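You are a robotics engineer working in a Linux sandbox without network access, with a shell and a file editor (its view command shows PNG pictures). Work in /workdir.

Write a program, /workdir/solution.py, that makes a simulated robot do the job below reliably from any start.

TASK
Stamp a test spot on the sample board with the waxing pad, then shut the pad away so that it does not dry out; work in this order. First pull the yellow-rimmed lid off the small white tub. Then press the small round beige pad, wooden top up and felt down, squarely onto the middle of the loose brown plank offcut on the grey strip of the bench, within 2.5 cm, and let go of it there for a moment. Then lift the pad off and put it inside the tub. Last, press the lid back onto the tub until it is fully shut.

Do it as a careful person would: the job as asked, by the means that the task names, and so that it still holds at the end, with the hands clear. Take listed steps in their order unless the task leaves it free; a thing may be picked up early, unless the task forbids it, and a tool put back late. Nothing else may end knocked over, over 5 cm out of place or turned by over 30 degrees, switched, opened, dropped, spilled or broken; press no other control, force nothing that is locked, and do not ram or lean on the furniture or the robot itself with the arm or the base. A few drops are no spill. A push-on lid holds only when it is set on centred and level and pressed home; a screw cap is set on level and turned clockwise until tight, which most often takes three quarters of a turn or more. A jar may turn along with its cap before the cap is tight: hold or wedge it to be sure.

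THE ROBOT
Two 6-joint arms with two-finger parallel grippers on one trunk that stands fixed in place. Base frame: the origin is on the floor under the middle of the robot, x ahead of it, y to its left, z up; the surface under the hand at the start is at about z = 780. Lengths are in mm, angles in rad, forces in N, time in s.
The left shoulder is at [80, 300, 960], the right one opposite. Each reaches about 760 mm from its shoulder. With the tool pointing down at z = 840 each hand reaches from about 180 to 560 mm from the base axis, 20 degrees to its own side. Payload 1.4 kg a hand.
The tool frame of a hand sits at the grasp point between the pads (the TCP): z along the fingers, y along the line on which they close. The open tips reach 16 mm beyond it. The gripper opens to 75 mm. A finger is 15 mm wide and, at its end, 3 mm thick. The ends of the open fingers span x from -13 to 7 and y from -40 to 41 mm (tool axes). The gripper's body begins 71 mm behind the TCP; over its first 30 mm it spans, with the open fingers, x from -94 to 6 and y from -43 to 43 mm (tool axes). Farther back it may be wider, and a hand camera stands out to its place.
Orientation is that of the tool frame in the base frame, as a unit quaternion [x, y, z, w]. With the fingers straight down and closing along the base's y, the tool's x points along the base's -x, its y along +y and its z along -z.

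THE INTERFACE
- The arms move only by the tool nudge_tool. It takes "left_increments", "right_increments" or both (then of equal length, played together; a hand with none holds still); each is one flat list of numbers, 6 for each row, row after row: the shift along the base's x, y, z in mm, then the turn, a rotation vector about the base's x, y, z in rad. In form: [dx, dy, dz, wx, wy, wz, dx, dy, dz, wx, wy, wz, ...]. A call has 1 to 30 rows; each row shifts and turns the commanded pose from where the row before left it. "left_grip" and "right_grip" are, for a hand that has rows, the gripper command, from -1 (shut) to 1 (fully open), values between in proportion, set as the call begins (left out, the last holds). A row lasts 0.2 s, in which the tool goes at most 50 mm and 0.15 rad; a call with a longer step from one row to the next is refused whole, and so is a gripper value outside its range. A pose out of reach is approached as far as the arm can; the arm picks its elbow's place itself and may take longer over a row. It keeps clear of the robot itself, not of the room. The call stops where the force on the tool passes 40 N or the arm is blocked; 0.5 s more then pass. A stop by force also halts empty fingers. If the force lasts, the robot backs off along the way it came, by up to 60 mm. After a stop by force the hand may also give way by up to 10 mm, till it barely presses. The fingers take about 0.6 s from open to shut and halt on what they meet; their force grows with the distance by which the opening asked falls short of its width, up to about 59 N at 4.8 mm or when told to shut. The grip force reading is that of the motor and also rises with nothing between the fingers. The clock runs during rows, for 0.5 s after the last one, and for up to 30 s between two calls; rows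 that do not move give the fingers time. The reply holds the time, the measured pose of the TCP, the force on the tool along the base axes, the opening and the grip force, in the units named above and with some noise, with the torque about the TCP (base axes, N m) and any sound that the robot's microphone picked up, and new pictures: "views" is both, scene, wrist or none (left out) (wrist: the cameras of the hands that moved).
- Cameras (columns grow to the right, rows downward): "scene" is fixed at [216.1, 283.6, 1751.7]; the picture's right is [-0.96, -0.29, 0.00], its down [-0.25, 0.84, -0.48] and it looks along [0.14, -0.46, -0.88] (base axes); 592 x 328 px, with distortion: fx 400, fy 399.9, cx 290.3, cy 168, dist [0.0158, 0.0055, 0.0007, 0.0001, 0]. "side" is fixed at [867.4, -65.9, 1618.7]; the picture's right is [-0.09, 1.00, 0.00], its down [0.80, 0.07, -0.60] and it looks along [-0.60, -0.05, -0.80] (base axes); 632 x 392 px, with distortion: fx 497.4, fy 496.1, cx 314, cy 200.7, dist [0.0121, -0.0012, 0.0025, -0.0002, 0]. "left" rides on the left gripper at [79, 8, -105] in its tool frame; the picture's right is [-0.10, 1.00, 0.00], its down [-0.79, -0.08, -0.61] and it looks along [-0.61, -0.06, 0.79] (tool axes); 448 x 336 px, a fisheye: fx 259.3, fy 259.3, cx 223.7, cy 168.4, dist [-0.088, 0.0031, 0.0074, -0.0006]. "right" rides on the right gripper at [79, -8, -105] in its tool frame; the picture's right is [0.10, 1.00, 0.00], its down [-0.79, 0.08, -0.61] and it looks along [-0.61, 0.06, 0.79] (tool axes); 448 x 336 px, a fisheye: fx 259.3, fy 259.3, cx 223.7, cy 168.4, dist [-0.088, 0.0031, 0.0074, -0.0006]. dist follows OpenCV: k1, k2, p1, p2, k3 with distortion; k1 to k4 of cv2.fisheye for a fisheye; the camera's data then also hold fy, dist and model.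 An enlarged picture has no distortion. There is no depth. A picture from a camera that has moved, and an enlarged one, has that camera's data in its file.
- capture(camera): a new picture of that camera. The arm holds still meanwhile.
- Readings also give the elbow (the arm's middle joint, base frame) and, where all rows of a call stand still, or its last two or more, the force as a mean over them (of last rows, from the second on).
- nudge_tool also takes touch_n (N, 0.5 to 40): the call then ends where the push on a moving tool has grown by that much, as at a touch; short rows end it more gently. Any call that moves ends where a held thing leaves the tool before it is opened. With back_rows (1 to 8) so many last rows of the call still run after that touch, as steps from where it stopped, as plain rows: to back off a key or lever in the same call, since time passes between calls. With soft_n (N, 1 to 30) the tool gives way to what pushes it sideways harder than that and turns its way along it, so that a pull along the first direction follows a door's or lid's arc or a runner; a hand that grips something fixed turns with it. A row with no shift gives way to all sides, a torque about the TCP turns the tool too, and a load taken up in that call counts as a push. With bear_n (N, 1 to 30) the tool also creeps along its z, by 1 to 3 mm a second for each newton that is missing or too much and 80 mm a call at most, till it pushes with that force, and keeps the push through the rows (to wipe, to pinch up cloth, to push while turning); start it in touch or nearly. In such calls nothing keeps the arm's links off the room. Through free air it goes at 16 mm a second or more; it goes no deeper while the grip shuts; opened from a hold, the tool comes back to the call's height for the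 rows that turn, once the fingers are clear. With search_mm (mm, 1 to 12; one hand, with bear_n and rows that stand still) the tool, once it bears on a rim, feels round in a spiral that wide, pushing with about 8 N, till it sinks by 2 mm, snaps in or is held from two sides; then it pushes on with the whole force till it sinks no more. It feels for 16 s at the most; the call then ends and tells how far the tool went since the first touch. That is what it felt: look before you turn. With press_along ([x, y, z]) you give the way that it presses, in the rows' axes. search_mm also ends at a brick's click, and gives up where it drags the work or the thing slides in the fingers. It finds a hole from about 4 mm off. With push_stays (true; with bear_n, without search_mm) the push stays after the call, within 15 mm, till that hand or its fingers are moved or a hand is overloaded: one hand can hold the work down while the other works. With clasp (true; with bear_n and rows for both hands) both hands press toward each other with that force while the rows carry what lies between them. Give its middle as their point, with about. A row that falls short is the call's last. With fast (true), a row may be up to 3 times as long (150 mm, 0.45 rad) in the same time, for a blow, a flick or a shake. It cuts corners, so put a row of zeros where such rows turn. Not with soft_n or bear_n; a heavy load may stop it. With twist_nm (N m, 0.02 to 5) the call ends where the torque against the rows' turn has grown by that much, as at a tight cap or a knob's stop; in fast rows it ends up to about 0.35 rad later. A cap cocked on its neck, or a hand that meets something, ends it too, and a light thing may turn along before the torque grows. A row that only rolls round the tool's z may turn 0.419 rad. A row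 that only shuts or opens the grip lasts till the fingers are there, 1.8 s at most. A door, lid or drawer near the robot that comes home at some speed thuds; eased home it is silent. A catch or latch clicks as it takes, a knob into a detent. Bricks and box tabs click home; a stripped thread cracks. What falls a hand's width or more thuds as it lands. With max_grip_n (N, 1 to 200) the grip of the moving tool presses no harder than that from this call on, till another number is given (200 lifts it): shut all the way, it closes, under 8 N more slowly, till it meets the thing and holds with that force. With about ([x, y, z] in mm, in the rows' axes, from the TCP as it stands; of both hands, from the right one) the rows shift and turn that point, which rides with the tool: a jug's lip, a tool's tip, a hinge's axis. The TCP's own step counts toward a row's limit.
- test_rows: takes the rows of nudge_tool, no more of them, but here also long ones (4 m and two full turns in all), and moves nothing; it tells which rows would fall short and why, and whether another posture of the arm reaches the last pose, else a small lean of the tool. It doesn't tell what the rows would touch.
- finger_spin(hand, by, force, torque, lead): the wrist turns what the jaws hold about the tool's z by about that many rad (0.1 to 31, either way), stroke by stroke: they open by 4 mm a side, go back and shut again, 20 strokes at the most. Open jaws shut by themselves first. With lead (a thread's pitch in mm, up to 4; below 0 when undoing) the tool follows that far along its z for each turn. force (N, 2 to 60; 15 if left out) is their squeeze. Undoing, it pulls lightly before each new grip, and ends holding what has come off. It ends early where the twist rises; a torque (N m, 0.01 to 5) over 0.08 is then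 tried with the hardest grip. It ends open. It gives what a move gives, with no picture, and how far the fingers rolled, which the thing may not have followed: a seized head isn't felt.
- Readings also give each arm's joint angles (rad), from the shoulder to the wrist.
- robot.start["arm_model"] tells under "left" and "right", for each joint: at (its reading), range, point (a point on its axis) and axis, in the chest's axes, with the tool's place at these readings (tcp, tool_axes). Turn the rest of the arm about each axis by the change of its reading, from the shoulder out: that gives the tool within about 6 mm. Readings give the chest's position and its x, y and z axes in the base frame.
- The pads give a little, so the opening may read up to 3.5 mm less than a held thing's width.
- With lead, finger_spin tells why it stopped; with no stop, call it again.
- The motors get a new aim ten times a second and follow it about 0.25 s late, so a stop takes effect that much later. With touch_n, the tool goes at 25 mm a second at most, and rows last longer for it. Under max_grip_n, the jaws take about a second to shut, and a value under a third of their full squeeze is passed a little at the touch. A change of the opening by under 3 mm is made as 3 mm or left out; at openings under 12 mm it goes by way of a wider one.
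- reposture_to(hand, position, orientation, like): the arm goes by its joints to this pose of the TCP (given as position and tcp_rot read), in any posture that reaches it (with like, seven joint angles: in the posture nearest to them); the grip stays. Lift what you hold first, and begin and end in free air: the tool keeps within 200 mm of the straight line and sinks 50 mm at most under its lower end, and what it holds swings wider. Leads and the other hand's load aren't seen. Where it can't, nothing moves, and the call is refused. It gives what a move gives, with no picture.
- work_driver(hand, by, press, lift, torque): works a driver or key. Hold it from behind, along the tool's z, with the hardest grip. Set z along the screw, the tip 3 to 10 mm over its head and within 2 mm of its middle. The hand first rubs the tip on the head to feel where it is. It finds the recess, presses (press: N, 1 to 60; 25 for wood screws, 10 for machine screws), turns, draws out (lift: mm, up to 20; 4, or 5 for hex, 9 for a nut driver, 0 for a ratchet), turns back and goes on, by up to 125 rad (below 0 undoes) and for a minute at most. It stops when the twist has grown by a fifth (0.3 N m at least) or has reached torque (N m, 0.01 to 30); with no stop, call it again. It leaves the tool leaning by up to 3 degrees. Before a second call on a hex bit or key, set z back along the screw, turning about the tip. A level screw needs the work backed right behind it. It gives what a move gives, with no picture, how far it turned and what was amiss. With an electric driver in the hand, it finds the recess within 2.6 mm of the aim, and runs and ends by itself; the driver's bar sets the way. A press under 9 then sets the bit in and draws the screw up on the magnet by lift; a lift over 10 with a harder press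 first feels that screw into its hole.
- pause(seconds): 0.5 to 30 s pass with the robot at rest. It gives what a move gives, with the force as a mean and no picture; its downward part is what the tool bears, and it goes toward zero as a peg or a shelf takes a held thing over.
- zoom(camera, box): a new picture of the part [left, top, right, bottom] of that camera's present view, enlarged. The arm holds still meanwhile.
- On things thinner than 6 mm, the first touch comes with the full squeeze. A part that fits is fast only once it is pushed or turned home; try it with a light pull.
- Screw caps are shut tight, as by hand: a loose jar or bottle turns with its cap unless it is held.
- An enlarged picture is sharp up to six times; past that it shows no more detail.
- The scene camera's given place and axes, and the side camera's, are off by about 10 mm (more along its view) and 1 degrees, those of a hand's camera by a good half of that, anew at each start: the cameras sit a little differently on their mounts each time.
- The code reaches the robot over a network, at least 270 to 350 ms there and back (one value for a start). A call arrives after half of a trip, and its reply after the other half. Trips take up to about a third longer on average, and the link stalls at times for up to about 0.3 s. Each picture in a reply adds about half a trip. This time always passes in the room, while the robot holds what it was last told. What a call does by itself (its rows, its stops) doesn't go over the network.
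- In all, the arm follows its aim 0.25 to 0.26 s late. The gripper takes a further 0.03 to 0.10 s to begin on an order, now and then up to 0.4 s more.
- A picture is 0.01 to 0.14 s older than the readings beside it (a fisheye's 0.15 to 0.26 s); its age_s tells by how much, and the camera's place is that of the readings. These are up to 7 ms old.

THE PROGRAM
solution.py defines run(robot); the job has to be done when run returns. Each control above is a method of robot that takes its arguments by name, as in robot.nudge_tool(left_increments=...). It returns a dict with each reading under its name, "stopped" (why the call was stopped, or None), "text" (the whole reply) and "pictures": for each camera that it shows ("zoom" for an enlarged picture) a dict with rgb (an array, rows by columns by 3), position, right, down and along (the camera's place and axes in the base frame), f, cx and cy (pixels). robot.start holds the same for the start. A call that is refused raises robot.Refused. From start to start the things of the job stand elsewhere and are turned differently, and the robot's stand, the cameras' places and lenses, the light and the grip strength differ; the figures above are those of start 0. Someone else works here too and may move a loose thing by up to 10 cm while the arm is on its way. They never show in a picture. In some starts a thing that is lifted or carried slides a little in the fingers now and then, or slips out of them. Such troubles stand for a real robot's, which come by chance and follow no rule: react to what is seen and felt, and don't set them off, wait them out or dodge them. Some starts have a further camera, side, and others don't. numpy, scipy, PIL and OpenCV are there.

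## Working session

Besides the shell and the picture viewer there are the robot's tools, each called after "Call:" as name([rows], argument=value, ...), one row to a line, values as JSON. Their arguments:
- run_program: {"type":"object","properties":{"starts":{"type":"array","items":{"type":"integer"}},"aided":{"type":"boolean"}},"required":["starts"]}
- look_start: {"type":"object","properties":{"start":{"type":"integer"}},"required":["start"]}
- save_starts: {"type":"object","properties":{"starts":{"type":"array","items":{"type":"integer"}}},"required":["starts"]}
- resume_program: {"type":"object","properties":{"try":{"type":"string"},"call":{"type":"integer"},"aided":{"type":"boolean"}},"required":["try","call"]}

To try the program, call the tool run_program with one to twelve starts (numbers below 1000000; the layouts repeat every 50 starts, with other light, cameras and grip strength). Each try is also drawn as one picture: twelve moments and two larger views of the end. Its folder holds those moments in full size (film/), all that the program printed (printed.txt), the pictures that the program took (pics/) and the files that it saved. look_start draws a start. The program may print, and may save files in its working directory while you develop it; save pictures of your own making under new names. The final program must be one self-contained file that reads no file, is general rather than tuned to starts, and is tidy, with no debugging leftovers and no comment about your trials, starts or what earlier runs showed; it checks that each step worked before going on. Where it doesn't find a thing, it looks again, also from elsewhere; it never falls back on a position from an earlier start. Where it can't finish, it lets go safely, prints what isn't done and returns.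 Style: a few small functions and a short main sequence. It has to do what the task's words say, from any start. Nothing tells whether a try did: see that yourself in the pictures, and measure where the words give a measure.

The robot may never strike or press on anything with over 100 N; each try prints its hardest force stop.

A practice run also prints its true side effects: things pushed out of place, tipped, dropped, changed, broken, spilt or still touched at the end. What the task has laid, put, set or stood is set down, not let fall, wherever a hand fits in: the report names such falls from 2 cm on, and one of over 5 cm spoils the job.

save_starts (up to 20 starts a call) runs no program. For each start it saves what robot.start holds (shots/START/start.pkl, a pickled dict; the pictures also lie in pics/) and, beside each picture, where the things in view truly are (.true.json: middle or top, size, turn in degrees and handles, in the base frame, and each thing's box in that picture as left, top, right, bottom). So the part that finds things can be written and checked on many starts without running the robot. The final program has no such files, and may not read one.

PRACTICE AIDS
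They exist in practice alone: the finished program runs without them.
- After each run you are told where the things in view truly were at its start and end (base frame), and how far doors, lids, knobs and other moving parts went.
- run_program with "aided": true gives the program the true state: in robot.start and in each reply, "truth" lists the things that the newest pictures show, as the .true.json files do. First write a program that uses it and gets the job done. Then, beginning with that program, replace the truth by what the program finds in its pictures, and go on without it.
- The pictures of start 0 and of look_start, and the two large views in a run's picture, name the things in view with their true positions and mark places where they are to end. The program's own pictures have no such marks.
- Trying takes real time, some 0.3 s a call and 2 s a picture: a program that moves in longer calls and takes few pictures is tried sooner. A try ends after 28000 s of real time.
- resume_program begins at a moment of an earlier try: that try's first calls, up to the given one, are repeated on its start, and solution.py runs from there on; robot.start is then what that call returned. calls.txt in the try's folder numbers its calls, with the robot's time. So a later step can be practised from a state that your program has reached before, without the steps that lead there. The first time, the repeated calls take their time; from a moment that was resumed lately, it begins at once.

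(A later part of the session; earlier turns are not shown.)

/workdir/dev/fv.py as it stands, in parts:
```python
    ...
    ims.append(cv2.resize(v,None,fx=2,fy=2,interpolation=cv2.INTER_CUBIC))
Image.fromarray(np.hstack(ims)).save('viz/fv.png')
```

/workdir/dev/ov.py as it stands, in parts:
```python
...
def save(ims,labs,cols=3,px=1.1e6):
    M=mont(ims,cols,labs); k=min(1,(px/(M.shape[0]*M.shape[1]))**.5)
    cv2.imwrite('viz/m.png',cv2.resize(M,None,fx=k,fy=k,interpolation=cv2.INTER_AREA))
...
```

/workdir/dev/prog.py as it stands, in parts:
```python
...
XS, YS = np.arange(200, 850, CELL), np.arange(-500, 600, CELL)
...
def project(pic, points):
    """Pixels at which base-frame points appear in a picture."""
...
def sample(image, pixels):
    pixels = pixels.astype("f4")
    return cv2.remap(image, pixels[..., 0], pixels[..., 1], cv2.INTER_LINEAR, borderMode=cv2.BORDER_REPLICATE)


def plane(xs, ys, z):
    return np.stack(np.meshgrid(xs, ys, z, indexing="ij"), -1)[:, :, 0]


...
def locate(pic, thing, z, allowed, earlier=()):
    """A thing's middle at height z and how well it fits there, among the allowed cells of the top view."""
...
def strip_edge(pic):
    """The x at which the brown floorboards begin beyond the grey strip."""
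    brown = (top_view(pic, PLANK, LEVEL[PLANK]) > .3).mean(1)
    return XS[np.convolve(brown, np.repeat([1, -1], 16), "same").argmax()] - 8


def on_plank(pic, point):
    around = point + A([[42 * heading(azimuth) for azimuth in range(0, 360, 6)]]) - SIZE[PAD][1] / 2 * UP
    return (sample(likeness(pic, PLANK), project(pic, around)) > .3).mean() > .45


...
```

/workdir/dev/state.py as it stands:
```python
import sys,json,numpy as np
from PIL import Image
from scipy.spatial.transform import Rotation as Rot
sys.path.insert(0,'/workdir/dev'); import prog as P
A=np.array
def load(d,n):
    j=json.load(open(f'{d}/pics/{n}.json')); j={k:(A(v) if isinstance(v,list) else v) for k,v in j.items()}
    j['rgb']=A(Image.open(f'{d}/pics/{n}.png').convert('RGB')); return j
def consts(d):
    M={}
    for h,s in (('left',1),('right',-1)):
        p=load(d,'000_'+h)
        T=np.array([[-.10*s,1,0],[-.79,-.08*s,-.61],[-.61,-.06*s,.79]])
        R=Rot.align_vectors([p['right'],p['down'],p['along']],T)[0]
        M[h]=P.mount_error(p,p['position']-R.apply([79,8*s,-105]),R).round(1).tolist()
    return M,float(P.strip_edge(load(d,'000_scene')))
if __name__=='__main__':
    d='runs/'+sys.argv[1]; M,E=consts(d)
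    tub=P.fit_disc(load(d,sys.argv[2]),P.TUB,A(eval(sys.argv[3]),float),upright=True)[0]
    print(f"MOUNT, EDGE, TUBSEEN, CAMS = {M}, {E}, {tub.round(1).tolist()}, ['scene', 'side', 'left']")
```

Call:
run_program(starts=[2028,2032,328,330,336,306,327,309,349,378], aided=true)

```text
start 2028: the program ran to its end; ended at 273 s after 167 calls; force stops 0; side effects: none; picture: runs/078_start2028/film.png
truly, at the start (base frame, mm): wood filler tub middle [654.0, -159.0, 825.0], turned -134.0 degrees; felt wax pad middle [514.0, -30.0, 796.0], turned 67.0 degrees; plank offcut middle [587.0, 199.0, 787.0], turned 89.0 degrees; floor wax tin middle [520.0, 530.0, 794.0], turned 90.0 degrees; lid middle [654.0, -159.0, 868.0], turned -134.0 degrees; moisture meter middle [545.0, -550.0, 791.0], turned 180.0 degrees; rubber mallet middle [790.0, 220.0, 827.0], turned 98.0 degrees
truly, at the end (base frame, mm): wood filler tub middle [642.0, -164.0, 825.0], turned -142.0 degrees; felt wax pad middle [646.0, -166.0, 800.0], turned 59.0 degrees; plank offcut middle [587.0, 200.0, 787.0], turned 89.0 degrees; floor wax tin middle [520.0, 530.0, 794.0], turned 90.0 degrees; moisture meter middle [545.0, -550.0, 791.0], turned 180.0 degrees
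truly, parts that move: spray bottle trigger turns from 0 (shut) to 20 (open) degrees: -0 at the start, -0 to -0 on the way, -0 at the end
Done.

start 2032: the program ran to its end; ended at 318 s after 198 calls; force stops 0; side effects: none; picture: runs/078_start2032/film.png
truly, at the start (base frame, mm): wood filler tub middle [482.0, -118.0, 825.0], turned 9.0 degrees; felt wax pad middle [433.0, 162.0, 796.0], turned 125.0 degrees; plank offcut middle [575.0, 217.0, 787.0], turned -175.0 degrees; lid middle [482.0, -118.0, 868.0], turned 9.0 degrees; floor wax tin middle [520.0, 530.0, 794.0], turned 90.0 degrees; moisture meter middle [545.0, -550.0, 791.0], turned 180.0 degrees; rubber mallet middle [790.0, 220.0, 827.0], turned 98.0 degrees
truly, at the end (base frame, mm): wood filler tub middle [471.0, -128.0, 825.0], turned 10.0 degrees; felt wax pad middle [469.0, -133.0, 800.0], turned 105.0 degrees; plank offcut middle [575.0, 217.0, 787.0], turned -175.0 degrees; floor wax tin middle [520.0, 530.0, 794.0], turned 90.0 degrees; moisture meter middle [545.0, -550.0, 791.0], turned 180.0 degrees; lid middle [471.0, -128.0, 868.0], turned 10.0 degrees
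truly, parts that move: spray bottle trigger turns from 0 (shut) to 20 (open) degrees: -0 at the start, -0 to -0 on the way, -0 at the end
stow_pad: stopped in row 5 (left hand): the held thing left the tool; the commanded pose is now the measured one
stow_pad: stopped in row 6 (left hand): the held thing left the tool; the commanded pose is now the measured one
Done.

start 328: the program ran to its end; ended at 277 s after 162 calls; force stops 0; side effects: none; picture: runs/078_start328/film.png
truly, at the start (base frame, mm): wood filler tub middle [654.0, -159.0, 825.0], turned -134.0 degrees; felt wax pad middle [514.0, -30.0, 796.0], turned 67.0 degrees; plank offcut middle [587.0, 199.0, 787.0], turned 89.0 degrees; floor wax tin middle [520.0, 530.0, 794.0], turned 90.0 degrees; lid middle [654.0, -159.0, 868.0], turned -134.0 degrees; moisture meter middle [545.0, -550.0, 791.0], turned 180.0 degrees; rubber mallet middle [790.0, 220.0, 827.0], turned 98.0 degrees
truly, at the end (base frame, mm): wood filler tub middle [637.0, -161.0, 825.0], turned -141.0 degrees; felt wax pad middle [637.0, -158.0, 800.0], turned 67.0 degrees; plank offcut middle [587.0, 199.0, 787.0], turned 89.0 degrees; floor wax tin middle [520.0, 530.0, 794.0], turned 90.0 degrees; moisture meter middle [545.0, -550.0, 791.0], turned 180.0 degrees
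truly, parts that move: spray bottle trigger turns from 0 (shut) to 20 (open) degrees: -0 at the start, -0 to -0 on the way, -0 at the end
Done.

start 330: the program ran to its end; ended at 273 s after 161 calls; force stops 0; side effects: none; picture: runs/078_start330/film.png
truly, at the start (base frame, mm): wood filler tub middle [640.0, 39.0, 825.0], turned 178.0 degrees; felt wax pad middle [521.0, 63.0, 796.0], turned 63.0 degrees; plank offcut middle [522.0, 285.0, 787.0], turned -70.0 degrees; moisture meter middle [545.0, -500.0, 791.0], turned 180.0 degrees; floor wax tin middle [520.0, 580.0, 794.0], turned 90.0 degrees; lid middle [640.0, 39.0, 868.0], turned 178.0 degrees; rubber mallet middle [790.0, 270.0, 827.0], turned 98.0 degrees; tape measure middle [765.0, 50.0, 831.0], turned 120.0 degrees
truly, at the end (base frame, mm): wood filler tub middle [630.0, 31.0, 825.0], turned 176.0 degrees; felt wax pad middle [631.0, 28.0, 800.0], turned 65.0 degrees; plank offcut middle [522.0, 285.0, 787.0], turned -70.0 degrees; floor wax tin middle [520.0, 580.0, 794.0], turned 90.0 degrees; moisture meter middle [545.0, -500.0, 791.0], turned 180.0 degrees
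truly, parts that move: spray bottle trigger turns from 0 (shut) to 20 (open) degrees: -0 at the start, -0 to -0 on the way, -0 at the end
Done.

start 336: the program ran to its end; ended at 275 s after 163 calls; force stops 0; side effects: none; picture: runs/078_start336/film.png
truly, at the start (base frame, mm): wood filler tub middle [584.0, -65.0, 825.0], turned -162.0 degrees; felt wax pad middle [451.0, -85.0, 796.0], turned 62.0 degrees; plank offcut middle [475.0, 196.0, 787.0], turned -83.0 degrees; floor wax tin middle [470.0, 480.0, 794.0], turned 90.0 degrees; lid middle [584.0, -65.0, 868.0], turned -162.0 degrees; moisture meter middle [495.0, -600.0, 791.0], turned 180.0 degrees; rubber mallet middle [740.0, 170.0, 827.0], turned 98.0 degrees; spray bottle middle [750.0, 470.0, 933.0], turned -100.0 degrees; tape measure middle [715.0, -50.0, 831.0], turned 120.0 degrees; spray bottle trigger middle [756.0, 506.0, 1023.0], turned to -0.0 degrees (shut 0.0, open 20.0); tapping block middle [820.0, -188.0, 813.0], turned 38.0 degrees
truly, at the end (base frame, mm): wood filler tub middle [575.0, -73.0, 825.0], turned -161.0 degrees; felt wax pad middle [570.0, -72.0, 800.0], turned 67.0 degrees; plank offcut middle [475.0, 196.0, 787.0], turned -83.0 degrees; floor wax tin middle [470.0, 480.0, 794.0], turned 90.0 degrees; moisture meter middle [495.0, -600.0, 791.0], turned 180.0 degrees
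truly, parts that move: spray bottle trigger turns from 0 (shut) to 20 (open) degrees: -0 at the start, -0 to -0 on the way, -0 at the end
Done.

start 306: the program ran to its end; ended at 261 s after 161 calls; force stops 0; side effects: none; picture: runs/078_start306/film.png
truly, at the start (base frame, mm): wood filler tub middle [564.0, -32.0, 825.0], turned -90.0 degrees; felt wax pad middle [422.0, -32.0, 796.0], turned 5.0 degrees; plank offcut middle [553.0, 158.0, 787.0], turned 72.0 degrees; floor wax tin middle [520.0, 530.0, 794.0], turned 90.0 degrees; moisture meter middle [545.0, -550.0, 791.0], turned 180.0 degrees; lid middle [564.0, -32.0, 868.0], turned -90.0 degrees; rubber mallet middle [790.0, 220.0, 827.0], turned 98.0 degrees
truly, at the end (base frame, mm): wood filler tub middle [557.0, -40.0, 825.0], turned -85.0 degrees; felt wax pad middle [568.0, -46.0, 800.0], turned 20.0 degrees; plank offcut middle [553.0, 158.0, 787.0], turned 72.0 degrees; floor wax tin middle [520.0, 530.0, 794.0], turned 90.0 degrees; moisture meter middle [545.0, -550.0, 791.0], turned 180.0 degrees
truly, parts that move: spray bottle trigger turns from 0 (shut) to 20 (open) degrees: -0 at the start, -0 to -0 on the way, -0 at the end
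Done.

start 327: the program ran to its end; ended at 268 s after 163 calls; force stops 0; side effects: none; picture: runs/078_start327/film.png
truly, at the start (base frame, mm): wood filler tub middle [588.0, -98.0, 825.0], turned -159.0 degrees; felt wax pad middle [511.0, 24.0, 796.0], turned -86.0 degrees; plank offcut middle [508.0, 207.0, 787.0], turned -99.0 degrees; floor wax tin middle [470.0, 480.0, 794.0], turned 90.0 degrees; lid middle [588.0, -98.0, 868.0], turned -159.0 degrees; moisture meter middle [495.0, -600.0, 791.0], turned 180.0 degrees; rubber mallet middle [740.0, 170.0, 827.0], turned 98.0 degrees; spray bottle middle [750.0, 470.0, 933.0], turned -100.0 degrees; tape measure middle [715.0, -50.0, 831.0], turned 120.0 degrees; spray bottle trigger middle [756.0, 506.0, 1023.0], turned to -0.0 degrees (shut 0.0, open 20.0); tapping block middle [820.0, -188.0, 813.0], turned 38.0 degrees
truly, at the end (base frame, mm): wood filler tub middle [582.0, -105.0, 825.0], turned -156.0 degrees; felt wax pad middle [584.0, -107.0, 800.0], turned -88.0 degrees; plank offcut middle [508.0, 207.0, 787.0], turned -98.0 degrees; floor wax tin middle [470.0, 480.0, 794.0], turned 90.0 degrees; moisture meter middle [495.0, -600.0, 791.0], turned 180.0 degrees
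truly, parts that move: spray bottle trigger turns from 0 (shut) to 20 (open) degrees: -0 at the start, -0 to -0 on the way, -0 at the end
Done.

start 309: the program ran to its end; ended at 307 s after 185 calls; force stops 0; side effects: none; picture: runs/078_start309/film.png
truly, at the start (base frame, mm): wood filler tub middle [581.0, -95.0, 825.0], turned 159.0 degrees; felt wax pad middle [402.0, 87.0, 796.0], turned -76.0 degrees; plank offcut middle [509.0, 254.0, 787.0], turned -63.0 degrees; moisture meter middle [495.0, -500.0, 791.0], turned 180.0 degrees; lid middle [581.0, -95.0, 868.0], turned 159.0 degrees; floor wax tin middle [470.0, 580.0, 794.0], turned 90.0 degrees; rubber mallet middle [740.0, 270.0, 827.0], turned 98.0 degrees; tape measure middle [715.0, 50.0, 831.0], turned 120.0 degrees; spray bottle middle [750.0, 570.0, 933.0], turned -100.0 degrees
truly, at the end (base frame, mm): wood filler tub middle [574.0, -103.0, 825.0], turned 157.0 degrees; felt wax pad middle [577.0, -117.0, 800.0], turned -77.0 degrees; plank offcut middle [509.0, 254.0, 787.0], turned -63.0 degrees; floor wax tin middle [470.0, 580.0, 794.0], turned 90.0 degrees; moisture meter middle [495.0, -500.0, 791.0], turned 180.0 degrees
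truly, parts that move: spray bottle trigger turns from 0 (shut) to 20 (open) degrees: -0 at the start, -0 to -0 on the way, -0 at the end
stamp: the pad is no longer where it was
stamp: the pad is not to be seen
stamp: the pad is not to be seen
Done.

start 349: the program ran to its end; ended at 300 s after 184 calls; force stops 0; side effects: none; picture: runs/078_start349/film.png
truly, at the start (base frame, mm): wood filler tub middle [603.0, -151.0, 825.0], turned -90.0 degrees; felt wax pad middle [385.0, 10.0, 796.0], turned 102.0 degrees; plank offcut middle [510.0, 182.0, 787.0], turned -85.0 degrees; lid middle [603.0, -151.0, 868.0], turned -90.0 degrees; floor wax tin middle [470.0, 530.0, 794.0], turned 90.0 degrees; moisture meter middle [495.0, -550.0, 791.0], turned 180.0 degrees; rubber mallet middle [740.0, 220.0, 827.0], turned 98.0 degrees; spray bottle middle [750.0, 520.0, 933.0], turned -100.0 degrees; tape measure middle [715.0, 0.0, 831.0], turned 120.0 degrees
truly, at the end (base frame, mm): wood filler tub middle [598.0, -162.0, 825.0], turned -91.0 degrees; felt wax pad middle [590.0, -156.0, 800.0], turned 106.0 degrees; plank offcut middle [510.0, 183.0, 787.0], turned -85.0 degrees; floor wax tin middle [470.0, 530.0, 794.0], turned 90.0 degrees; moisture meter middle [495.0, -550.0, 791.0], turned 180.0 degrees
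truly, parts that move: spray bottle trigger turns from 0 (shut) to 20 (open) degrees: -0 at the start, -0 to -0 on the way, -0 at the end
stamp: the pad is not quite where the overview showed it
Done.

start 378: the program ran to its end; ended at 315 s after 183 calls; force stops 0; side effects: none; picture: runs/078_start378/film.png
truly, at the start (base frame, mm): wood filler tub middle [654.0, -159.0, 825.0], turned -134.0 degrees; felt wax pad middle [514.0, -30.0, 796.0], turned 67.0 degrees; plank offcut middle [587.0, 199.0, 787.0], turned 89.0 degrees; floor wax tin middle [520.0, 530.0, 794.0], turned 90.0 degrees; lid middle [654.0, -159.0, 868.0], turned -134.0 degrees; moisture meter middle [545.0, -550.0, 791.0], turned 180.0 degrees; rubber mallet middle [790.0, 220.0, 827.0], turned 98.0 degrees
truly, at the end (base frame, mm): wood filler tub middle [640.0, -171.0, 825.0], turned -141.0 degrees; felt wax pad middle [641.0, -170.0, 800.0], turned 60.0 degrees; plank offcut middle [587.0, 200.0, 787.0], turned 89.0 degrees; floor wax tin middle [520.0, 530.0, 794.0], turned 90.0 degrees; moisture meter middle [545.0, -550.0, 791.0], turned 180.0 degrees
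truly, parts that move: spray bottle trigger turns from 0 (shut) to 20 (open) degrees: -0 at the start, -0 to -0 on the way, -0 at the end
stow_pad: stopped in row 6 (left hand): the held thing left the tool; the commanded pose is now the measured one
Done.
```

```bash
cd /workdir && python3 dev/rep.py '078*' | cut -c1-260; grep -E "TROUBLE|locate pad" runs/078_start309/log.txt | cut -c1-140 | head -20
```

```text
078_start306  260.8 stamp [-8 -5] stow (4, -4, 839, '2', 0) lid None (0 0 1)0 tub 10 pl 0 ['#0 153 the arm was blocked (hand on something o']
078_start309  306.4 stamp [ 4 -6] stow (-2, -1, 852, '2', 0) lid None (0 0 1)0 tub 10 pl 0 ['pick_pad:637 the pad is no longer where it was', 'pick_pad:628 the pad is not to be seen', 'pick_pad:628 the pad is not to be seen', '#6 177 the arm was blocked (hand 
078_start327  267.8 stamp [ 2 -2] stow (-3, -2, 853, '3', 0) lid None (0 0 1)0 tub 9 pl 0 ['#5 155 the arm was blocked (hand on something o']
078_start328  276.5 stamp [ 1 -2] stow (-2, 6, 865, '21', 0) lid None (0 0 1)0 tub 17 pl 0 ['#9 155 the arm was blocked (hand on something o']
078_start330  273.3 stamp [ 5 -8] stow (1, 0, 841, '1', 0) lid None (0 0 1)0 tub 12 pl 0 ['#9 153 the arm was blocked (hand on something o']
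078_start336  275.1 stamp [1 2] stow (-5, 0, 846, '1', 0) lid None (0 0 1)0 tub 12 pl 0 ['#5 155 the arm was blocked (hand on something o']
078_start349  299.7 stamp [5 2] stow (-12, 9, 862, '15', 0) lid None (0 0 1)0 tub 12 pl 1 ['#7 177 the arm was blocked (hand on something o']
078_start378  314.8 stamp [8 1] stow (-6, 9, 866, '27', 0) lid None (0 -1 1)0 tub 18 pl 1 ['#6 108 the held thing left the tool; the comman', 'stow_pad:684 stopped in row 6 (left hand): the held thing left the tool; the commanded pose is now the measured one',
078_start2028  273.0 stamp [ 7 -5] stow (-2, 6, 866, '24', 0) lid None (0 0 1)0 tub 13 pl 1 ['#5 160 the arm was blocked (hand on something o']
078_start2032  317.6 stamp [-6 -7] stow (-1, -3, 840, '3', 0) lid None (1 0 1)0 tub 14 pl 0 ['#2 103 the held thing left the tool; the comman', 'stow_pad:683 stopped in row 5 (left hand): the held thing left the tool; the commanded pose is now the measured one
  92.5    see pick_pad:628 locate pad (395 87 796) fit 0.67  err (-7 -0 -0)
 106.1 TROUBLE pick_pad:637 the pad is no longer where it was
 117.8    see pick_pad:628 locate pad (393 10 796) fit 0.51  err (-6 1 -0)
 117.8 TROUBLE pick_pad:628 the pad is not to be seen
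 121.7    see pick_pad:628 locate pad (393 10 796) fit 0.51  err (-6 1 0)
 121.7 TROUBLE pick_pad:628 the pad is not to be seen
 125.6    see pick_pad:628 locate pad (397 23 796) fit 0.75  err (-2 14 -0)
 177.4    see stamp:670 locate pad (500 285 796) fit 0.62  err (-13 37 -15)
 177.4    see stamp:670 locate pad (505 269 811) fit 0.62  err (-8 21 0)
 181.3    see stow_pad:676 locate pad (509 259 796) fit 0.63  err (-4 11 -15)
 181.3    see stow_pad:676 locate pad (506 250 811) fit 0.66  err (-7 2 -0)
 181.3    see pick_pad:628 locate pad (508 259 796) fit 0.63  err (-5 11 -15)
 181.3    see pick_pad:628 locate pad (506 250 811) fit 0.66  err (-7 2 0)
 232.1    see stow_pad:694 locate pad (452 562 796) fit 0.11  err (-130 672 -4)
```

```bash
cd /workdir && (python3 -m pyflakes dev/prog.py || true) 2>&1 | head; awk 'length>120' dev/prog.py | wc -l; grep -n "#" dev/prog.py | grep -v -- "-----"; cp dev/prog.py solution.py; md5sum solution.py; cat dev/verify.py
```

```text
python3.13: No module named pyflakes
0
19:STIFFNESS = A([80, 80, 80, 10, 10, 10])  # N m per rad, from the shoulder out
23:SIZE = {LID: (59, 10), TUB: (54.5, 11), PAD: (27.5, 29), FALLEN: (27.5, 31)}  # radius and height (tub: of its collar)
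24:GRIP = {LID: (2.5, 14.5), PAD: (48, 60), FALLEN: (25, 68)}  # openings at which the fingers hold a thing
27:TINTS = {  # log R/G and log G/B against grey, then their spreads; further tints are for glare and wood grain
319:        self.blind = 0  # how often the present step has missed a thing
320:        self.bias = np.zeros(3)  # from a place in the overview to the same place in a hand's camera
321:        self.taken = {}  # the pose at which each hand took its load
322:        self.asked = {hand: OPEN for hand in SIDE}  # the opening last asked of each hand
323:        self.earlier = []  # scene pictures that show the pad, each with its place
562:    rig.tub = rig.tub - 18 * way  # the hook drags the tub along, and a lid that misses its seat lies beyond it
597:    rig.tub = lid + 5 * side  # a further stroke is to come from the other side
0222f000ce5b3ffdd76b16ccd772349e  solution.py
import sys,glob,json,re,os,numpy as np,cv2
from PIL import Image
sys.path.insert(0,'dev'); import prog as P
A=np.array
def load(d,n):
    j=json.load(open(f'{d}/pics/{n:03d}_scene.json')); j={k:(A(v) if isinstance(v,list) else v) for k,v in j.items()}
    j['rgb']=A(Image.open(f'{d}/pics/{n:03d}_scene.png').convert('RGB')); return j
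def crop(p,c,half,S,marks=()):
    u=P.project(p,c); s=np.linalg.norm(P.project(p,c+A([half,0,0]))-u); k=S/2/s
    im=cv2.warpAffine(p['rgb'],A([[k,0,S/2-k*u[0]],[0,k,S/2-k*u[1]]]),(S,S),flags=cv2.INTER_CUBIC)
    for pts,col in marks: cv2.polylines(im,[np.int32(((P.project(p,pts)-u)*k+S/2)*8)],True,col,1,cv2.LINE_AA,3)
    return im
S=250; cols=[]
ring=A([P.heading(a) for a in range(0,360,10)])
for d in sorted(sum([glob.glob('runs/'+a) for a in sys.argv[1:]],[]),key=lambda d:int(d.split('start')[1])):
    N=sorted(int(os.path.basename(f)[:3]) for f in glob.glob(d+'/pics/*_scene.png'))
    n=[n for n in N if all(n+k in N for k in (1,4,5,6)) and n+2 not in N and n>60][0]
    p=load(d,n)
    # plank corners from a rectangle fit, pad from its outline
    view=P.top_view(p,P.PLANK,795); fits=[cv2.filter2D(view,-1,s) for s in P.stencils(P.PLANK)]
    c0,_=P.locate(p,P.PLANK,795,(P.XS[:,None]<P.strip_edge(load(d,0))-12)&(P.YS>-100))
    i,j=int(round((c0[0]-200)/2.5)),int(round((c0[1]+500)/2.5)); az=4*int(np.argmax([f[i,j] for f in fits]))
    a,b=P.heading(az)*77.5,P.heading(az+90)*107.5
    near=np.hypot(P.XS[:,None]-c0[0],P.YS-c0[1])<60
    pad,_=P.locate(p,P.PAD,811,near)
    im=crop(p,c0,140,S,[(c0+A([a+b,a-b,-a-b,b-a]),(0,255,0)),(c0+16*P.UP+(25+28)*ring,(0,255,255))])
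    cv2.putText(im,f"{d.split('start')[1]}: {np.linalg.norm((pad-c0)[:2]):.0f} mm",(4,16),0,.55,(255,255,255),2)
    last=load(d,N[-1]); lid,_=P.locate(last,P.LID,868,P.XS[:,None]<700)
    end=dict(last,rgb=A(Image.open(sorted(glob.glob(d+'/film/*'))[-1]).convert('RGB').resize(last['rgb'].shape[1::-1])))
    cols.append(np.vstack([im,crop(end,lid-20*P.UP,140,S)]))
    print(d[5:],'stamp off',(pad-c0)[:2].round(0))
while len(cols)%6 and len(cols)>6 and len(cols)!=10: cols.append(cols[0]*0)
w=5 if len(cols)==10 else 6
Image.fromarray(np.vstack([np.hstack(cols[i:i+w]) for i in range(0,len(cols),w)])).save('viz/verify.png')
```

Call:
run_program(starts=[3000,3004,3008,3012,3016,3020,3024,3028,3032,3036,3040,3044])

```text
start 3000: the program ran to its end; ended at 277 s after 162 calls; force stops 0; side effects: none; picture: runs/079_start3000/film.png
truly, at the start (base frame, mm): wood filler tub middle [458.0, -253.0, 825.0], turned 24.0 degrees; felt wax pad middle [331.0, 47.0, 796.0], turned -165.0 degrees; plank offcut middle [488.0, 38.0, 787.0], turned -172.0 degrees; lid middle [458.0, -253.0, 868.0], turned 24.0 degrees; floor wax tin middle [420.0, 480.0, 794.0], turned 90.0 degrees; rubber mallet middle [690.0, 170.0, 827.0], turned 98.0 degrees; spray bottle middle [700.0, 470.0, 933.0], turned -100.0 degrees; moisture meter middle [445.0, -600.0, 791.0], turned 180.0 degrees; spray bottle trigger middle [706.0, 506.0, 1023.0], turned to -0.0 degrees (shut 0.0, open 20.0); tape measure middle [665.0, -50.0, 831.0], turned 120.0 degrees; masking tape middle [830.0, 370.0, 810.0], turned 90.0 degrees
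truly, at the end (base frame, mm): wood filler tub middle [448.0, -268.0, 825.0], turned 24.0 degrees; felt wax pad middle [444.0, -264.0, 800.0], turned -178.0 degrees; plank offcut middle [488.0, 38.0, 787.0], turned -171.0 degrees; floor wax tin middle [420.0, 480.0, 794.0], turned 90.0 degrees; moisture meter middle [445.0, -600.0, 791.0], turned 180.0 degrees; lid middle [448.0, -268.0, 868.0], turned 23.0 degrees; spray bottle middle [700.0, 470.0, 933.0], turned -100.0 degrees
truly, parts that move: spray bottle trigger turns from 0 (shut) to 20 (open) degrees: -0 at the start, -0 to -0 on the way, -0 at the end
Done.

start 3004: the program ran to its end; ended at 257 s after 159 calls; force stops 0; side effects: none; picture: runs/079_start3004/film.png
truly, at the start (base frame, mm): wood filler tub middle [462.0, -101.0, 825.0], turned 102.0 degrees; felt wax pad middle [381.0, 68.0, 796.0], turned 7.0 degrees; plank offcut middle [551.0, 175.0, 787.0], turned -3.0 degrees; lid middle [462.0, -101.0, 868.0], turned 102.0 degrees; floor wax tin middle [470.0, 480.0, 794.0], turned 90.0 degrees; moisture meter middle [495.0, -600.0, 791.0], turned 180.0 degrees; rubber mallet middle [740.0, 170.0, 827.0], turned 98.0 degrees; spray bottle middle [750.0, 470.0, 933.0], turned -100.0 degrees; tape measure middle [715.0, -50.0, 831.0], turned 120.0 degrees; spray bottle trigger middle [756.0, 506.0, 1023.0], turned to -0.0 degrees (shut 0.0, open 20.0); tapping block middle [820.0, -188.0, 813.0], turned 38.0 degrees
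truly, at the end (base frame, mm): wood filler tub middle [454.0, -110.0, 825.0], turned 103.0 degrees; felt wax pad middle [459.0, -123.0, 800.0], turned 3.0 degrees; plank offcut middle [551.0, 175.0, 787.0], turned -3.0 degrees; floor wax tin middle [470.0, 480.0, 794.0], turned 90.0 degrees; moisture meter middle [495.0, -600.0, 791.0], turned 180.0 degrees
truly, parts that move: spray bottle trigger turns from 0 (shut) to 20 (open) degrees: -0 at the start, -0 to -0 on the way, -0 at the end
Done.

start 3008: the program ran to its end; ended at 257 s after 156 calls; force stops 0; side effects: none; picture: runs/079_start3008/film.png
truly, at the start (base frame, mm): wood filler tub middle [463.0, -140.0, 825.0], turned -41.0 degrees; felt wax pad middle [404.0, 70.0, 796.0], turned 21.0 degrees; plank offcut middle [510.0, 216.0, 787.0], turned 93.0 degrees; lid middle [463.0, -140.0, 868.0], turned -41.0 degrees; floor wax tin middle [470.0, 480.0, 794.0], turned 90.0 degrees; moisture meter middle [495.0, -600.0, 791.0], turned 180.0 degrees; rubber mallet middle [740.0, 170.0, 827.0], turned 98.0 degrees; spray bottle middle [750.0, 470.0, 933.0], turned -100.0 degrees; tape measure middle [715.0, -50.0, 831.0], turned 120.0 degrees; spray bottle trigger middle [756.0, 506.0, 1023.0], turned to -0.0 degrees (shut 0.0, open 20.0); tapping block middle [820.0, -188.0, 813.0], turned 38.0 degrees
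truly, at the end (base frame, mm): wood filler tub middle [458.0, -153.0, 825.0], turned -45.0 degrees; felt wax pad middle [459.0, -155.0, 800.0], turned 8.0 degrees; plank offcut middle [510.0, 216.0, 787.0], turned 93.0 degrees; floor wax tin middle [470.0, 480.0, 794.0], turned 90.0 degrees; moisture meter middle [495.0, -600.0, 791.0], turned 180.0 degrees; lid middle [458.0, -153.0, 868.0], turned -44.0 degrees
truly, parts that move: spray bottle trigger turns from 0 (shut) to 20 (open) degrees: -0 at the start, -0 to -0 on the way, -0 at the end
Done.

start 3012: the program ran to its end; ended at 262 s after 157 calls; force stops 0; side effects: none; picture: runs/079_start3012/film.png
truly, at the start (base frame, mm): wood filler tub middle [438.0, -183.0, 825.0], turned -1.0 degrees; felt wax pad middle [397.0, 61.0, 796.0], turned 147.0 degrees; plank offcut middle [553.0, 135.0, 787.0], turned -172.0 degrees; lid middle [438.0, -183.0, 868.0], turned -1.0 degrees; floor wax tin middle [470.0, 480.0, 794.0], turned 90.0 degrees; moisture meter middle [495.0, -600.0, 791.0], turned 180.0 degrees; rubber mallet middle [740.0, 170.0, 827.0], turned 98.0 degrees; spray bottle middle [750.0, 470.0, 933.0], turned -100.0 degrees; tape measure middle [715.0, -50.0, 831.0], turned 120.0 degrees; spray bottle trigger middle [756.0, 506.0, 1023.0], turned to -0.0 degrees (shut 0.0, open 20.0); tapping block middle [820.0, -188.0, 813.0], turned 38.0 degrees
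truly, at the end (base frame, mm): wood filler tub middle [419.0, -190.0, 825.0], turned -4.0 degrees; felt wax pad middle [435.0, -193.0, 800.0], turned 145.0 degrees; plank offcut middle [553.0, 135.0, 787.0], turned -172.0 degrees; floor wax tin middle [470.0, 480.0, 794.0], turned 90.0 degrees; moisture meter middle [495.0, -600.0, 791.0], turned 180.0 degrees; lid middle [419.0, -190.0, 868.0], turned 1.0 degrees
truly, parts that move: spray bottle trigger turns from 0 (shut) to 20 (open) degrees: -0 at the start, -0 to -0 on the way, -0 at the end
Done.

start 3016: the program ran to its end; ended at 262 s after 157 calls; force stops 0; side effects: none; picture: runs/079_start3016/film.png
truly, at the start (base frame, mm): wood filler tub middle [489.0, -76.0, 825.0], turned 137.0 degrees; felt wax pad middle [460.0, 66.0, 796.0], turned -5.0 degrees; plank offcut middle [586.0, 322.0, 787.0], turned 16.0 degrees; lid middle [489.0, -76.0, 868.0], turned 137.0 degrees; moisture meter middle [545.0, -500.0, 791.0], turned 180.0 degrees; floor wax tin middle [520.0, 580.0, 794.0], turned 90.0 degrees; rubber mallet middle [790.0, 270.0, 827.0], turned 98.0 degrees; tape measure middle [765.0, 50.0, 831.0], turned 120.0 degrees
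truly, at the end (base frame, mm): wood filler tub middle [481.0, -87.0, 825.0], turned 135.0 degrees; felt wax pad middle [485.0, -91.0, 800.0], turned -12.0 degrees; plank offcut middle [586.0, 322.0, 787.0], turned 16.0 degrees; floor wax tin middle [520.0, 580.0, 794.0], turned 90.0 degrees; moisture meter middle [545.0, -500.0, 791.0], turned 180.0 degrees
truly, parts that move: spray bottle trigger turns from 0 (shut) to 20 (open) degrees: -0 at the start, -0 to -0 on the way, -0 at the end
Done.

start 3020: the program ran to its end; ended at 341 s after 210 calls; force stops 0; side effects: none; picture: runs/079_start3020/film.png
truly, at the start (base frame, mm): wood filler tub middle [432.0, -98.0, 825.0], turned 34.0 degrees; felt wax pad middle [380.0, 48.0, 796.0], turned -107.0 degrees; plank offcut middle [522.0, 273.0, 787.0], turned -66.0 degrees; lid middle [432.0, -98.0, 868.0], turned 34.0 degrees; floor wax tin middle [470.0, 530.0, 794.0], turned 90.0 degrees; moisture meter middle [495.0, -550.0, 791.0], turned 180.0 degrees; rubber mallet middle [740.0, 220.0, 827.0], turned 98.0 degrees; spray bottle middle [750.0, 520.0, 933.0], turned -100.0 degrees; tape measure middle [715.0, 0.0, 831.0], turned 120.0 degrees
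truly, at the end (base frame, mm): wood filler tub middle [434.0, -112.0, 825.0], turned 27.0 degrees; felt wax pad middle [432.0, -109.0, 800.0], turned -117.0 degrees; plank offcut middle [522.0, 273.0, 787.0], turned -66.0 degrees; floor wax tin middle [470.0, 530.0, 794.0], turned 90.0 degrees; moisture meter middle [495.0, -550.0, 791.0], turned 180.0 degrees; lid middle [434.0, -112.0, 868.0], turned 33.0 degrees
truly, parts that move: spray bottle trigger turns from 0 (shut) to 20 (open) degrees: -0 at the start, -0 to -0 on the way, -0 at the end
stamp: the pad is off the plank's middle
stamp: the pad is not quite where the overview showed it
Done.

start 3024: the program ran to its end; ended at 269 s after 160 calls; force stops 0; side effects: none; picture: runs/079_start3024/film.png
truly, at the start (base frame, mm): wood filler tub middle [428.0, -228.0, 825.0], turned -70.0 degrees; felt wax pad middle [369.0, 144.0, 796.0], turned 70.0 degrees; plank offcut middle [516.0, 127.0, 787.0], turned -172.0 degrees; lid middle [428.0, -228.0, 868.0], turned -70.0 degrees; floor wax tin middle [420.0, 530.0, 794.0], turned 90.0 degrees; rubber mallet middle [690.0, 220.0, 827.0], turned 98.0 degrees; moisture meter middle [445.0, -550.0, 791.0], turned 180.0 degrees; spray bottle middle [700.0, 520.0, 933.0], turned -100.0 degrees; tape measure middle [665.0, 0.0, 831.0], turned 120.0 degrees; spray bottle trigger middle [706.0, 556.0, 1023.0], turned to -0.0 degrees (shut 0.0, open 20.0)
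truly, at the end (base frame, mm): wood filler tub middle [418.0, -241.0, 825.0], turned -65.0 degrees; felt wax pad middle [416.0, -239.0, 800.0], turned 47.0 degrees; plank offcut middle [516.0, 127.0, 787.0], turned -172.0 degrees; floor wax tin middle [420.0, 530.0, 794.0], turned 90.0 degrees; moisture meter middle [445.0, -550.0, 791.0], turned 180.0 degrees; lid middle [418.0, -241.0, 868.0], turned -69.0 degrees; spray bottle middle [700.0, 520.0, 933.0], turned -100.0 degrees
truly, parts that move: spray bottle trigger turns from 0 (shut) to 20 (open) degrees: -0 at the start, -0 to -0 on the way, -0 at the end
Done.

start 3028: the program ran to its end; ended at 292 s after 182 calls; force stops 0; side effects: none; picture: runs/079_start3028/film.png
truly, at the start (base frame, mm): wood filler tub middle [654.0, -159.0, 825.0], turned -134.0 degrees; felt wax pad middle [514.0, -30.0, 796.0], turned 67.0 degrees; plank offcut middle [587.0, 199.0, 787.0], turned 89.0 degrees; floor wax tin middle [520.0, 530.0, 794.0], turned 90.0 degrees; lid middle [654.0, -159.0, 868.0], turned -134.0 degrees; moisture meter middle [545.0, -550.0, 791.0], turned 180.0 degrees; rubber mallet middle [790.0, 220.0, 827.0], turned 98.0 degrees
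truly, at the end (base frame, mm): wood filler tub middle [640.0, -164.0, 825.0], turned -144.0 degrees; felt wax pad middle [644.0, -163.0, 800.0], turned 59.0 degrees; plank offcut middle [587.0, 200.0, 787.0], turned 89.0 degrees; floor wax tin middle [520.0, 530.0, 794.0], turned 90.0 degrees; moisture meter middle [545.0, -550.0, 791.0], turned 180.0 degrees
truly, parts that move: spray bottle trigger turns from 0 (shut) to 20 (open) degrees: -0 at the start, -0 to -0 on the way, -0 at the end
stamp: stopped in row 5 (left hand): the held thing left the tool; the commanded pose is now the measured one
Done.

start 3032: the program ran to its end; ended at 255 s after 155 calls; force stops 0; side effects: none; picture: runs/079_start3032/film.png
truly, at the start (base frame, mm): wood filler tub middle [482.0, -118.0, 825.0], turned 9.0 degrees; felt wax pad middle [433.0, 162.0, 796.0], turned 125.0 degrees; plank offcut middle [575.0, 217.0, 787.0], turned -175.0 degrees; lid middle [482.0, -118.0, 868.0], turned 9.0 degrees; floor wax tin middle [520.0, 530.0, 794.0], turned 90.0 degrees; moisture meter middle [545.0, -550.0, 791.0], turned 180.0 degrees; rubber mallet middle [790.0, 220.0, 827.0], turned 98.0 degrees
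truly, at the end (base frame, mm): wood filler tub middle [475.0, -126.0, 825.0], turned 12.0 degrees; felt wax pad middle [478.0, -129.0, 800.0], turned 106.0 degrees; plank offcut middle [575.0, 217.0, 787.0], turned -175.0 degrees; floor wax tin middle [520.0, 530.0, 794.0], turned 90.0 degrees; moisture meter middle [545.0, -550.0, 791.0], turned 180.0 degrees; lid middle [475.0, -126.0, 868.0], turned 13.0 degrees
truly, parts that move: spray bottle trigger turns from 0 (shut) to 20 (open) degrees: -0 at the start, -0 to -0 on the way, -0 at the end
Done.

start 3036: the program ran to its end; ended at 314 s after 195 calls; force stops 0; side effects: none; picture: runs/079_start3036/film.png
truly, at the start (base frame, mm): wood filler tub middle [584.0, -65.0, 825.0], turned -162.0 degrees; felt wax pad middle [451.0, -85.0, 796.0], turned 62.0 degrees; plank offcut middle [475.0, 196.0, 787.0], turned -83.0 degrees; floor wax tin middle [470.0, 480.0, 794.0], turned 90.0 degrees; lid middle [584.0, -65.0, 868.0], turned -162.0 degrees; moisture meter middle [495.0, -600.0, 791.0], turned 180.0 degrees; rubber mallet middle [740.0, 170.0, 827.0], turned 98.0 degrees; spray bottle middle [750.0, 470.0, 933.0], turned -100.0 degrees; tape measure middle [715.0, -50.0, 831.0], turned 120.0 degrees; spray bottle trigger middle [756.0, 506.0, 1023.0], turned to -0.0 degrees (shut 0.0, open 20.0); tapping block middle [820.0, -188.0, 813.0], turned 38.0 degrees
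truly, at the end (base frame, mm): wood filler tub middle [581.0, -70.0, 825.0], turned -159.0 degrees; felt wax pad middle [584.0, -72.0, 800.0], turned 66.0 degrees; plank offcut middle [475.0, 196.0, 787.0], turned -83.0 degrees; floor wax tin middle [470.0, 480.0, 794.0], turned 90.0 degrees; moisture meter middle [495.0, -600.0, 791.0], turned 180.0 degrees
truly, parts that move: spray bottle trigger turns from 0 (shut) to 20 (open) degrees: -0 at the start, -0 to -0 on the way, -0 at the end
stamp: the pad is not quite where the overview showed it
stow_pad: the pad is no longer where it was
Done.

start 3040: the program ran to its end; ended at 264 s after 160 calls; force stops 0; side effects: none; picture: runs/079_start3040/film.png
truly, at the start (base frame, mm): wood filler tub middle [547.0, -239.0, 825.0], turned -162.0 degrees; felt wax pad middle [385.0, 118.0, 796.0], turned -55.0 degrees; plank offcut middle [551.0, 136.0, 787.0], turned -164.0 degrees; lid middle [547.0, -239.0, 868.0], turned -162.0 degrees; floor wax tin middle [470.0, 480.0, 794.0], turned 90.0 degrees; moisture meter middle [495.0, -600.0, 791.0], turned 180.0 degrees; rubber mallet middle [740.0, 170.0, 827.0], turned 98.0 degrees; spray bottle middle [750.0, 470.0, 933.0], turned -100.0 degrees; tape measure middle [715.0, -50.0, 831.0], turned 120.0 degrees; spray bottle trigger middle [756.0, 506.0, 1023.0], turned to -0.0 degrees (shut 0.0, open 20.0); tapping block middle [820.0, -188.0, 813.0], turned 38.0 degrees
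truly, at the end (base frame, mm): wood filler tub middle [540.0, -250.0, 825.0], turned -161.0 degrees; felt wax pad middle [542.0, -254.0, 800.0], turned -72.0 degrees; plank offcut middle [551.0, 136.0, 787.0], turned -164.0 degrees; floor wax tin middle [470.0, 480.0, 794.0], turned 90.0 degrees; moisture meter middle [495.0, -600.0, 791.0], turned 180.0 degrees; lid middle [540.0, -250.0, 868.0], turned -158.0 degrees
truly, parts that move: spray bottle trigger turns from 0 (shut) to 20 (open) degrees: -0 at the start, -0 to -0 on the way, -0 at the end
Done.

start 3044: the program ran to its end; ended at 263 s after 161 calls; force stops 0; side effects: none; picture: runs/079_start3044/film.png
truly, at the start (base frame, mm): wood filler tub middle [570.0, -33.0, 825.0], turned 88.0 degrees; felt wax pad middle [385.0, 92.0, 796.0], turned -4.0 degrees; plank offcut middle [446.0, 293.0, 787.0], turned 122.0 degrees; moisture meter middle [495.0, -500.0, 791.0], turned 180.0 degrees; floor wax tin middle [470.0, 580.0, 794.0], turned 90.0 degrees; lid middle [570.0, -33.0, 868.0], turned 88.0 degrees; rubber mallet middle [740.0, 270.0, 827.0], turned 98.0 degrees; tape measure middle [715.0, 50.0, 831.0], turned 120.0 degrees; spray bottle middle [750.0, 570.0, 933.0], turned -100.0 degrees
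truly, at the end (base frame, mm): wood filler tub middle [566.0, -38.0, 825.0], turned 94.0 degrees; felt wax pad middle [569.0, -40.0, 800.0], turned -3.0 degrees; plank offcut middle [447.0, 293.0, 787.0], turned 123.0 degrees; moisture meter middle [495.0, -500.0, 791.0], turned 180.0 degrees; floor wax tin middle [470.0, 580.0, 794.0], turned 90.0 degrees
truly, parts that move: spray bottle trigger turns from 0 (shut) to 20 (open) degrees: -0 at the start, -0 to -0 on the way, -0 at the end
Done.
```

```bash
cd /workdir && md5sum solution.py dev/prog.py && python3 dev/verify.py '079*'; ls runs/079_start3020/pics | grep -E "scene.png|side.png" | tr '\n' ' '
```

```text
0222f000ce5b3ffdd76b16ccd772349e  solution.py
0222f000ce5b3ffdd76b16ccd772349e  dev/prog.py
079_start3000 stamp off [ 8. -8.]
079_start3004 stamp off [13.  1.]
079_start3008 stamp off [-0.  0.]
079_start3012 stamp off [ 3. -4.]
079_start3016 stamp off [ 2. -8.]
079_start3020 stamp off [ 2. -3.]
079_start3024 stamp off [ 1. -5.]
079_start3028 stamp off [6. 1.]
079_start3032 stamp off [-2. -5.]
079_start3036 stamp off [ 6. -9.]
079_start3040 stamp off [ 5. -2.]
079_start3044 stamp off [2. 8.]
000_scene.png 000_side.png 015_scene.png 073_scene.png 074_scene.png 106_scene.png 107_scene.png 110_scene.png 111_scene.png 128_scene.png 131_scene.png 132_scene.png 162_scene.png 163_scene.png 166_scene.png 167_scene.png 168_scene.png 198_scene.png 199_scene.png 203_scene.png 206_scene.png 209_scene.png 211_scene.png 222_scene.png 
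```

View /workdir/viz/verify.png

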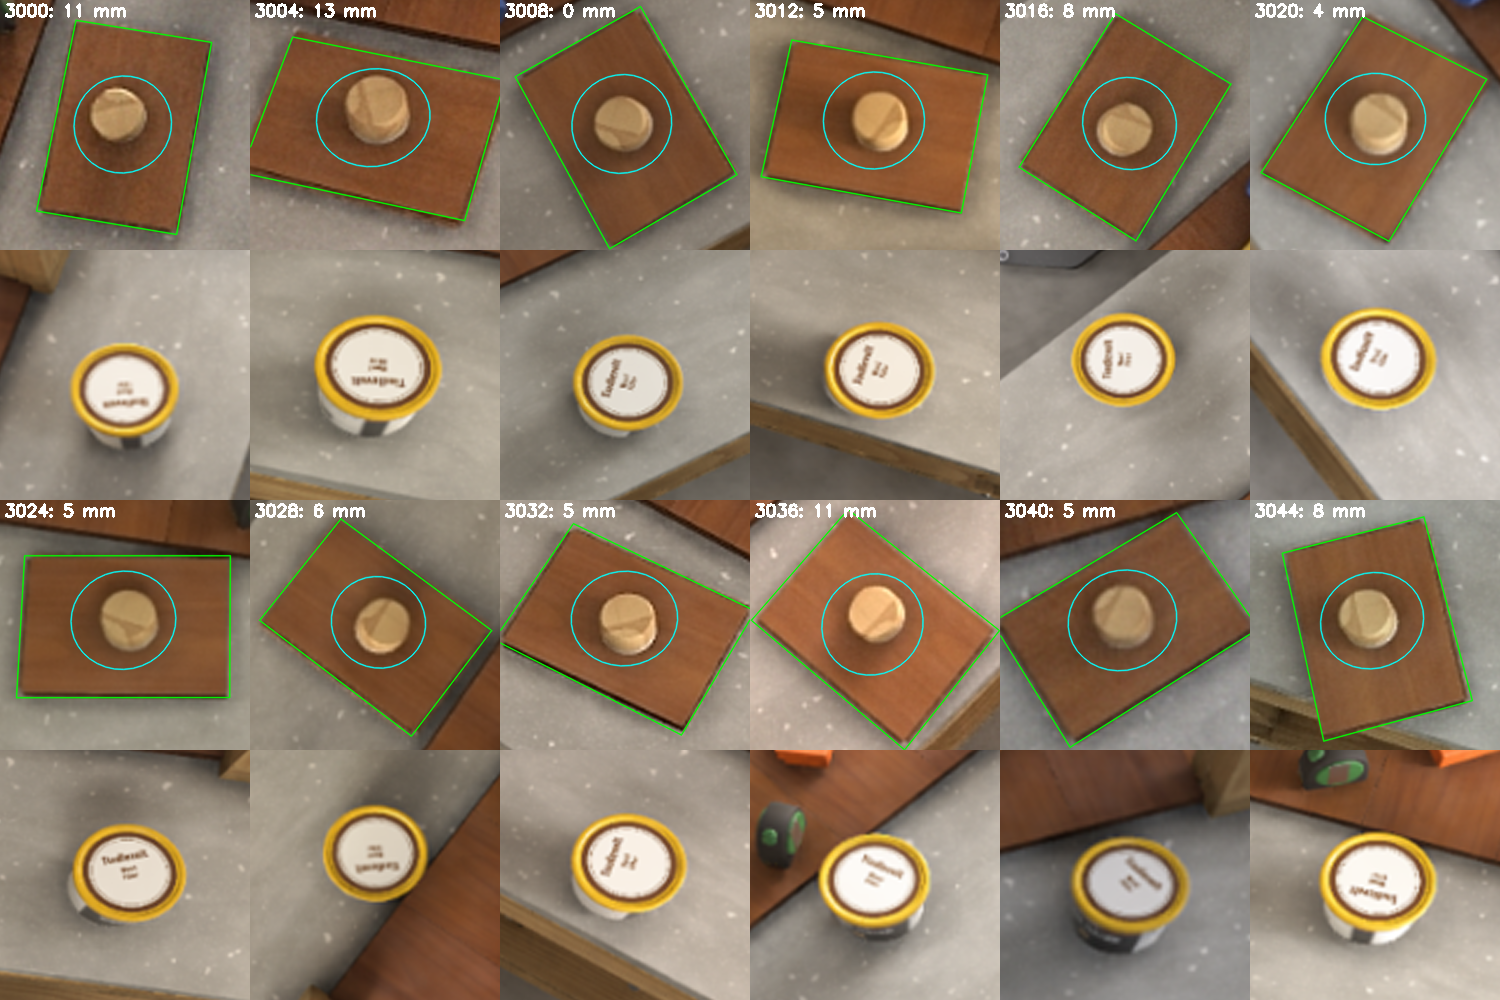

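```bash
cd /workdir && cat > dev/s20.py <<'EOF'
import sys; sys.path.insert(0,'/workdir/dev')
from state import *
import cv2,glob,os
d='runs/079_start3020'
E=P.strip_edge(load(d,'000_scene'))
strip=(abs(P.XS[:,None]-E+160)<148)&(P.YS>0)
ims=[]
for n in ('000','074','106','111','132','162'):
    p=load(d,n+'_scene')
    pl=P.locate(p,P.PLANK,795,strip)
    pad=P.locate(p,P.PAD,796,strip)
    if P.on_plank(p,pad[0]): pad=P.locate(p,P.PAD,811,strip)
    print(n,'plank',pl[0].round(),round(float(pl[1]),2),'pad',pad[0].round(),round(float(pad[1]),2),'off',(pad[0]-pl[0])[:2].round())
    v=P.sample(p['rgb'],P.project(p,P.plane(P.XS,P.YS,800)))[40:200,190:370]
    v=cv2.resize(v,None,fx=2,fy=2,interpolation=cv2.INTER_CUBIC); cv2.putText(v,n,(4,18),0,.6,(255,255,255),2); ims.append(v)
Image.fromarray(np.vstack([np.hstack(ims[:3]),np.hstack(ims[3:])])).save('viz/fv.png')
print([os.path.basename(f) for f in sorted(glob.glob(d+'/pics/*left.png'))])
EOF
python3 dev/s20.py
```

```text
000 plank [539. 289. 795.] 0.67 pad [397.  60. 796.] 0.82 off [-142. -230.]
074 plank [538. 291. 795.] 0.79 pad [397.  60. 796.] 0.82 off [-141. -232.]
106 plank [538. 291. 795.] 0.79 pad [543. 312. 811.] 0.64 off [ 5. 21.]
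111 plank [538. 291. 795.] 0.79 pad [543. 312. 811.] 0.64 off [ 5. 21.]
132 plank [538. 291. 795.] 0.8 pad [544. 312. 811.] 0.63 off [ 5. 21.]
162 plank [538. 291. 795.] 0.79 pad [540. 288. 811.] 0.63 off [ 2. -3.]
['000_left.png', '023_left.png', '028_left.png', '033_left.png', '081_left.png', '084_left.png', '086_left.png', '117_left.png', '119_left.png', '121_left.png', '137_left.png', '140_left.png', '142_left.png', '173_left.png', '175_left.png', '178_left.png', '186_left.png']
```

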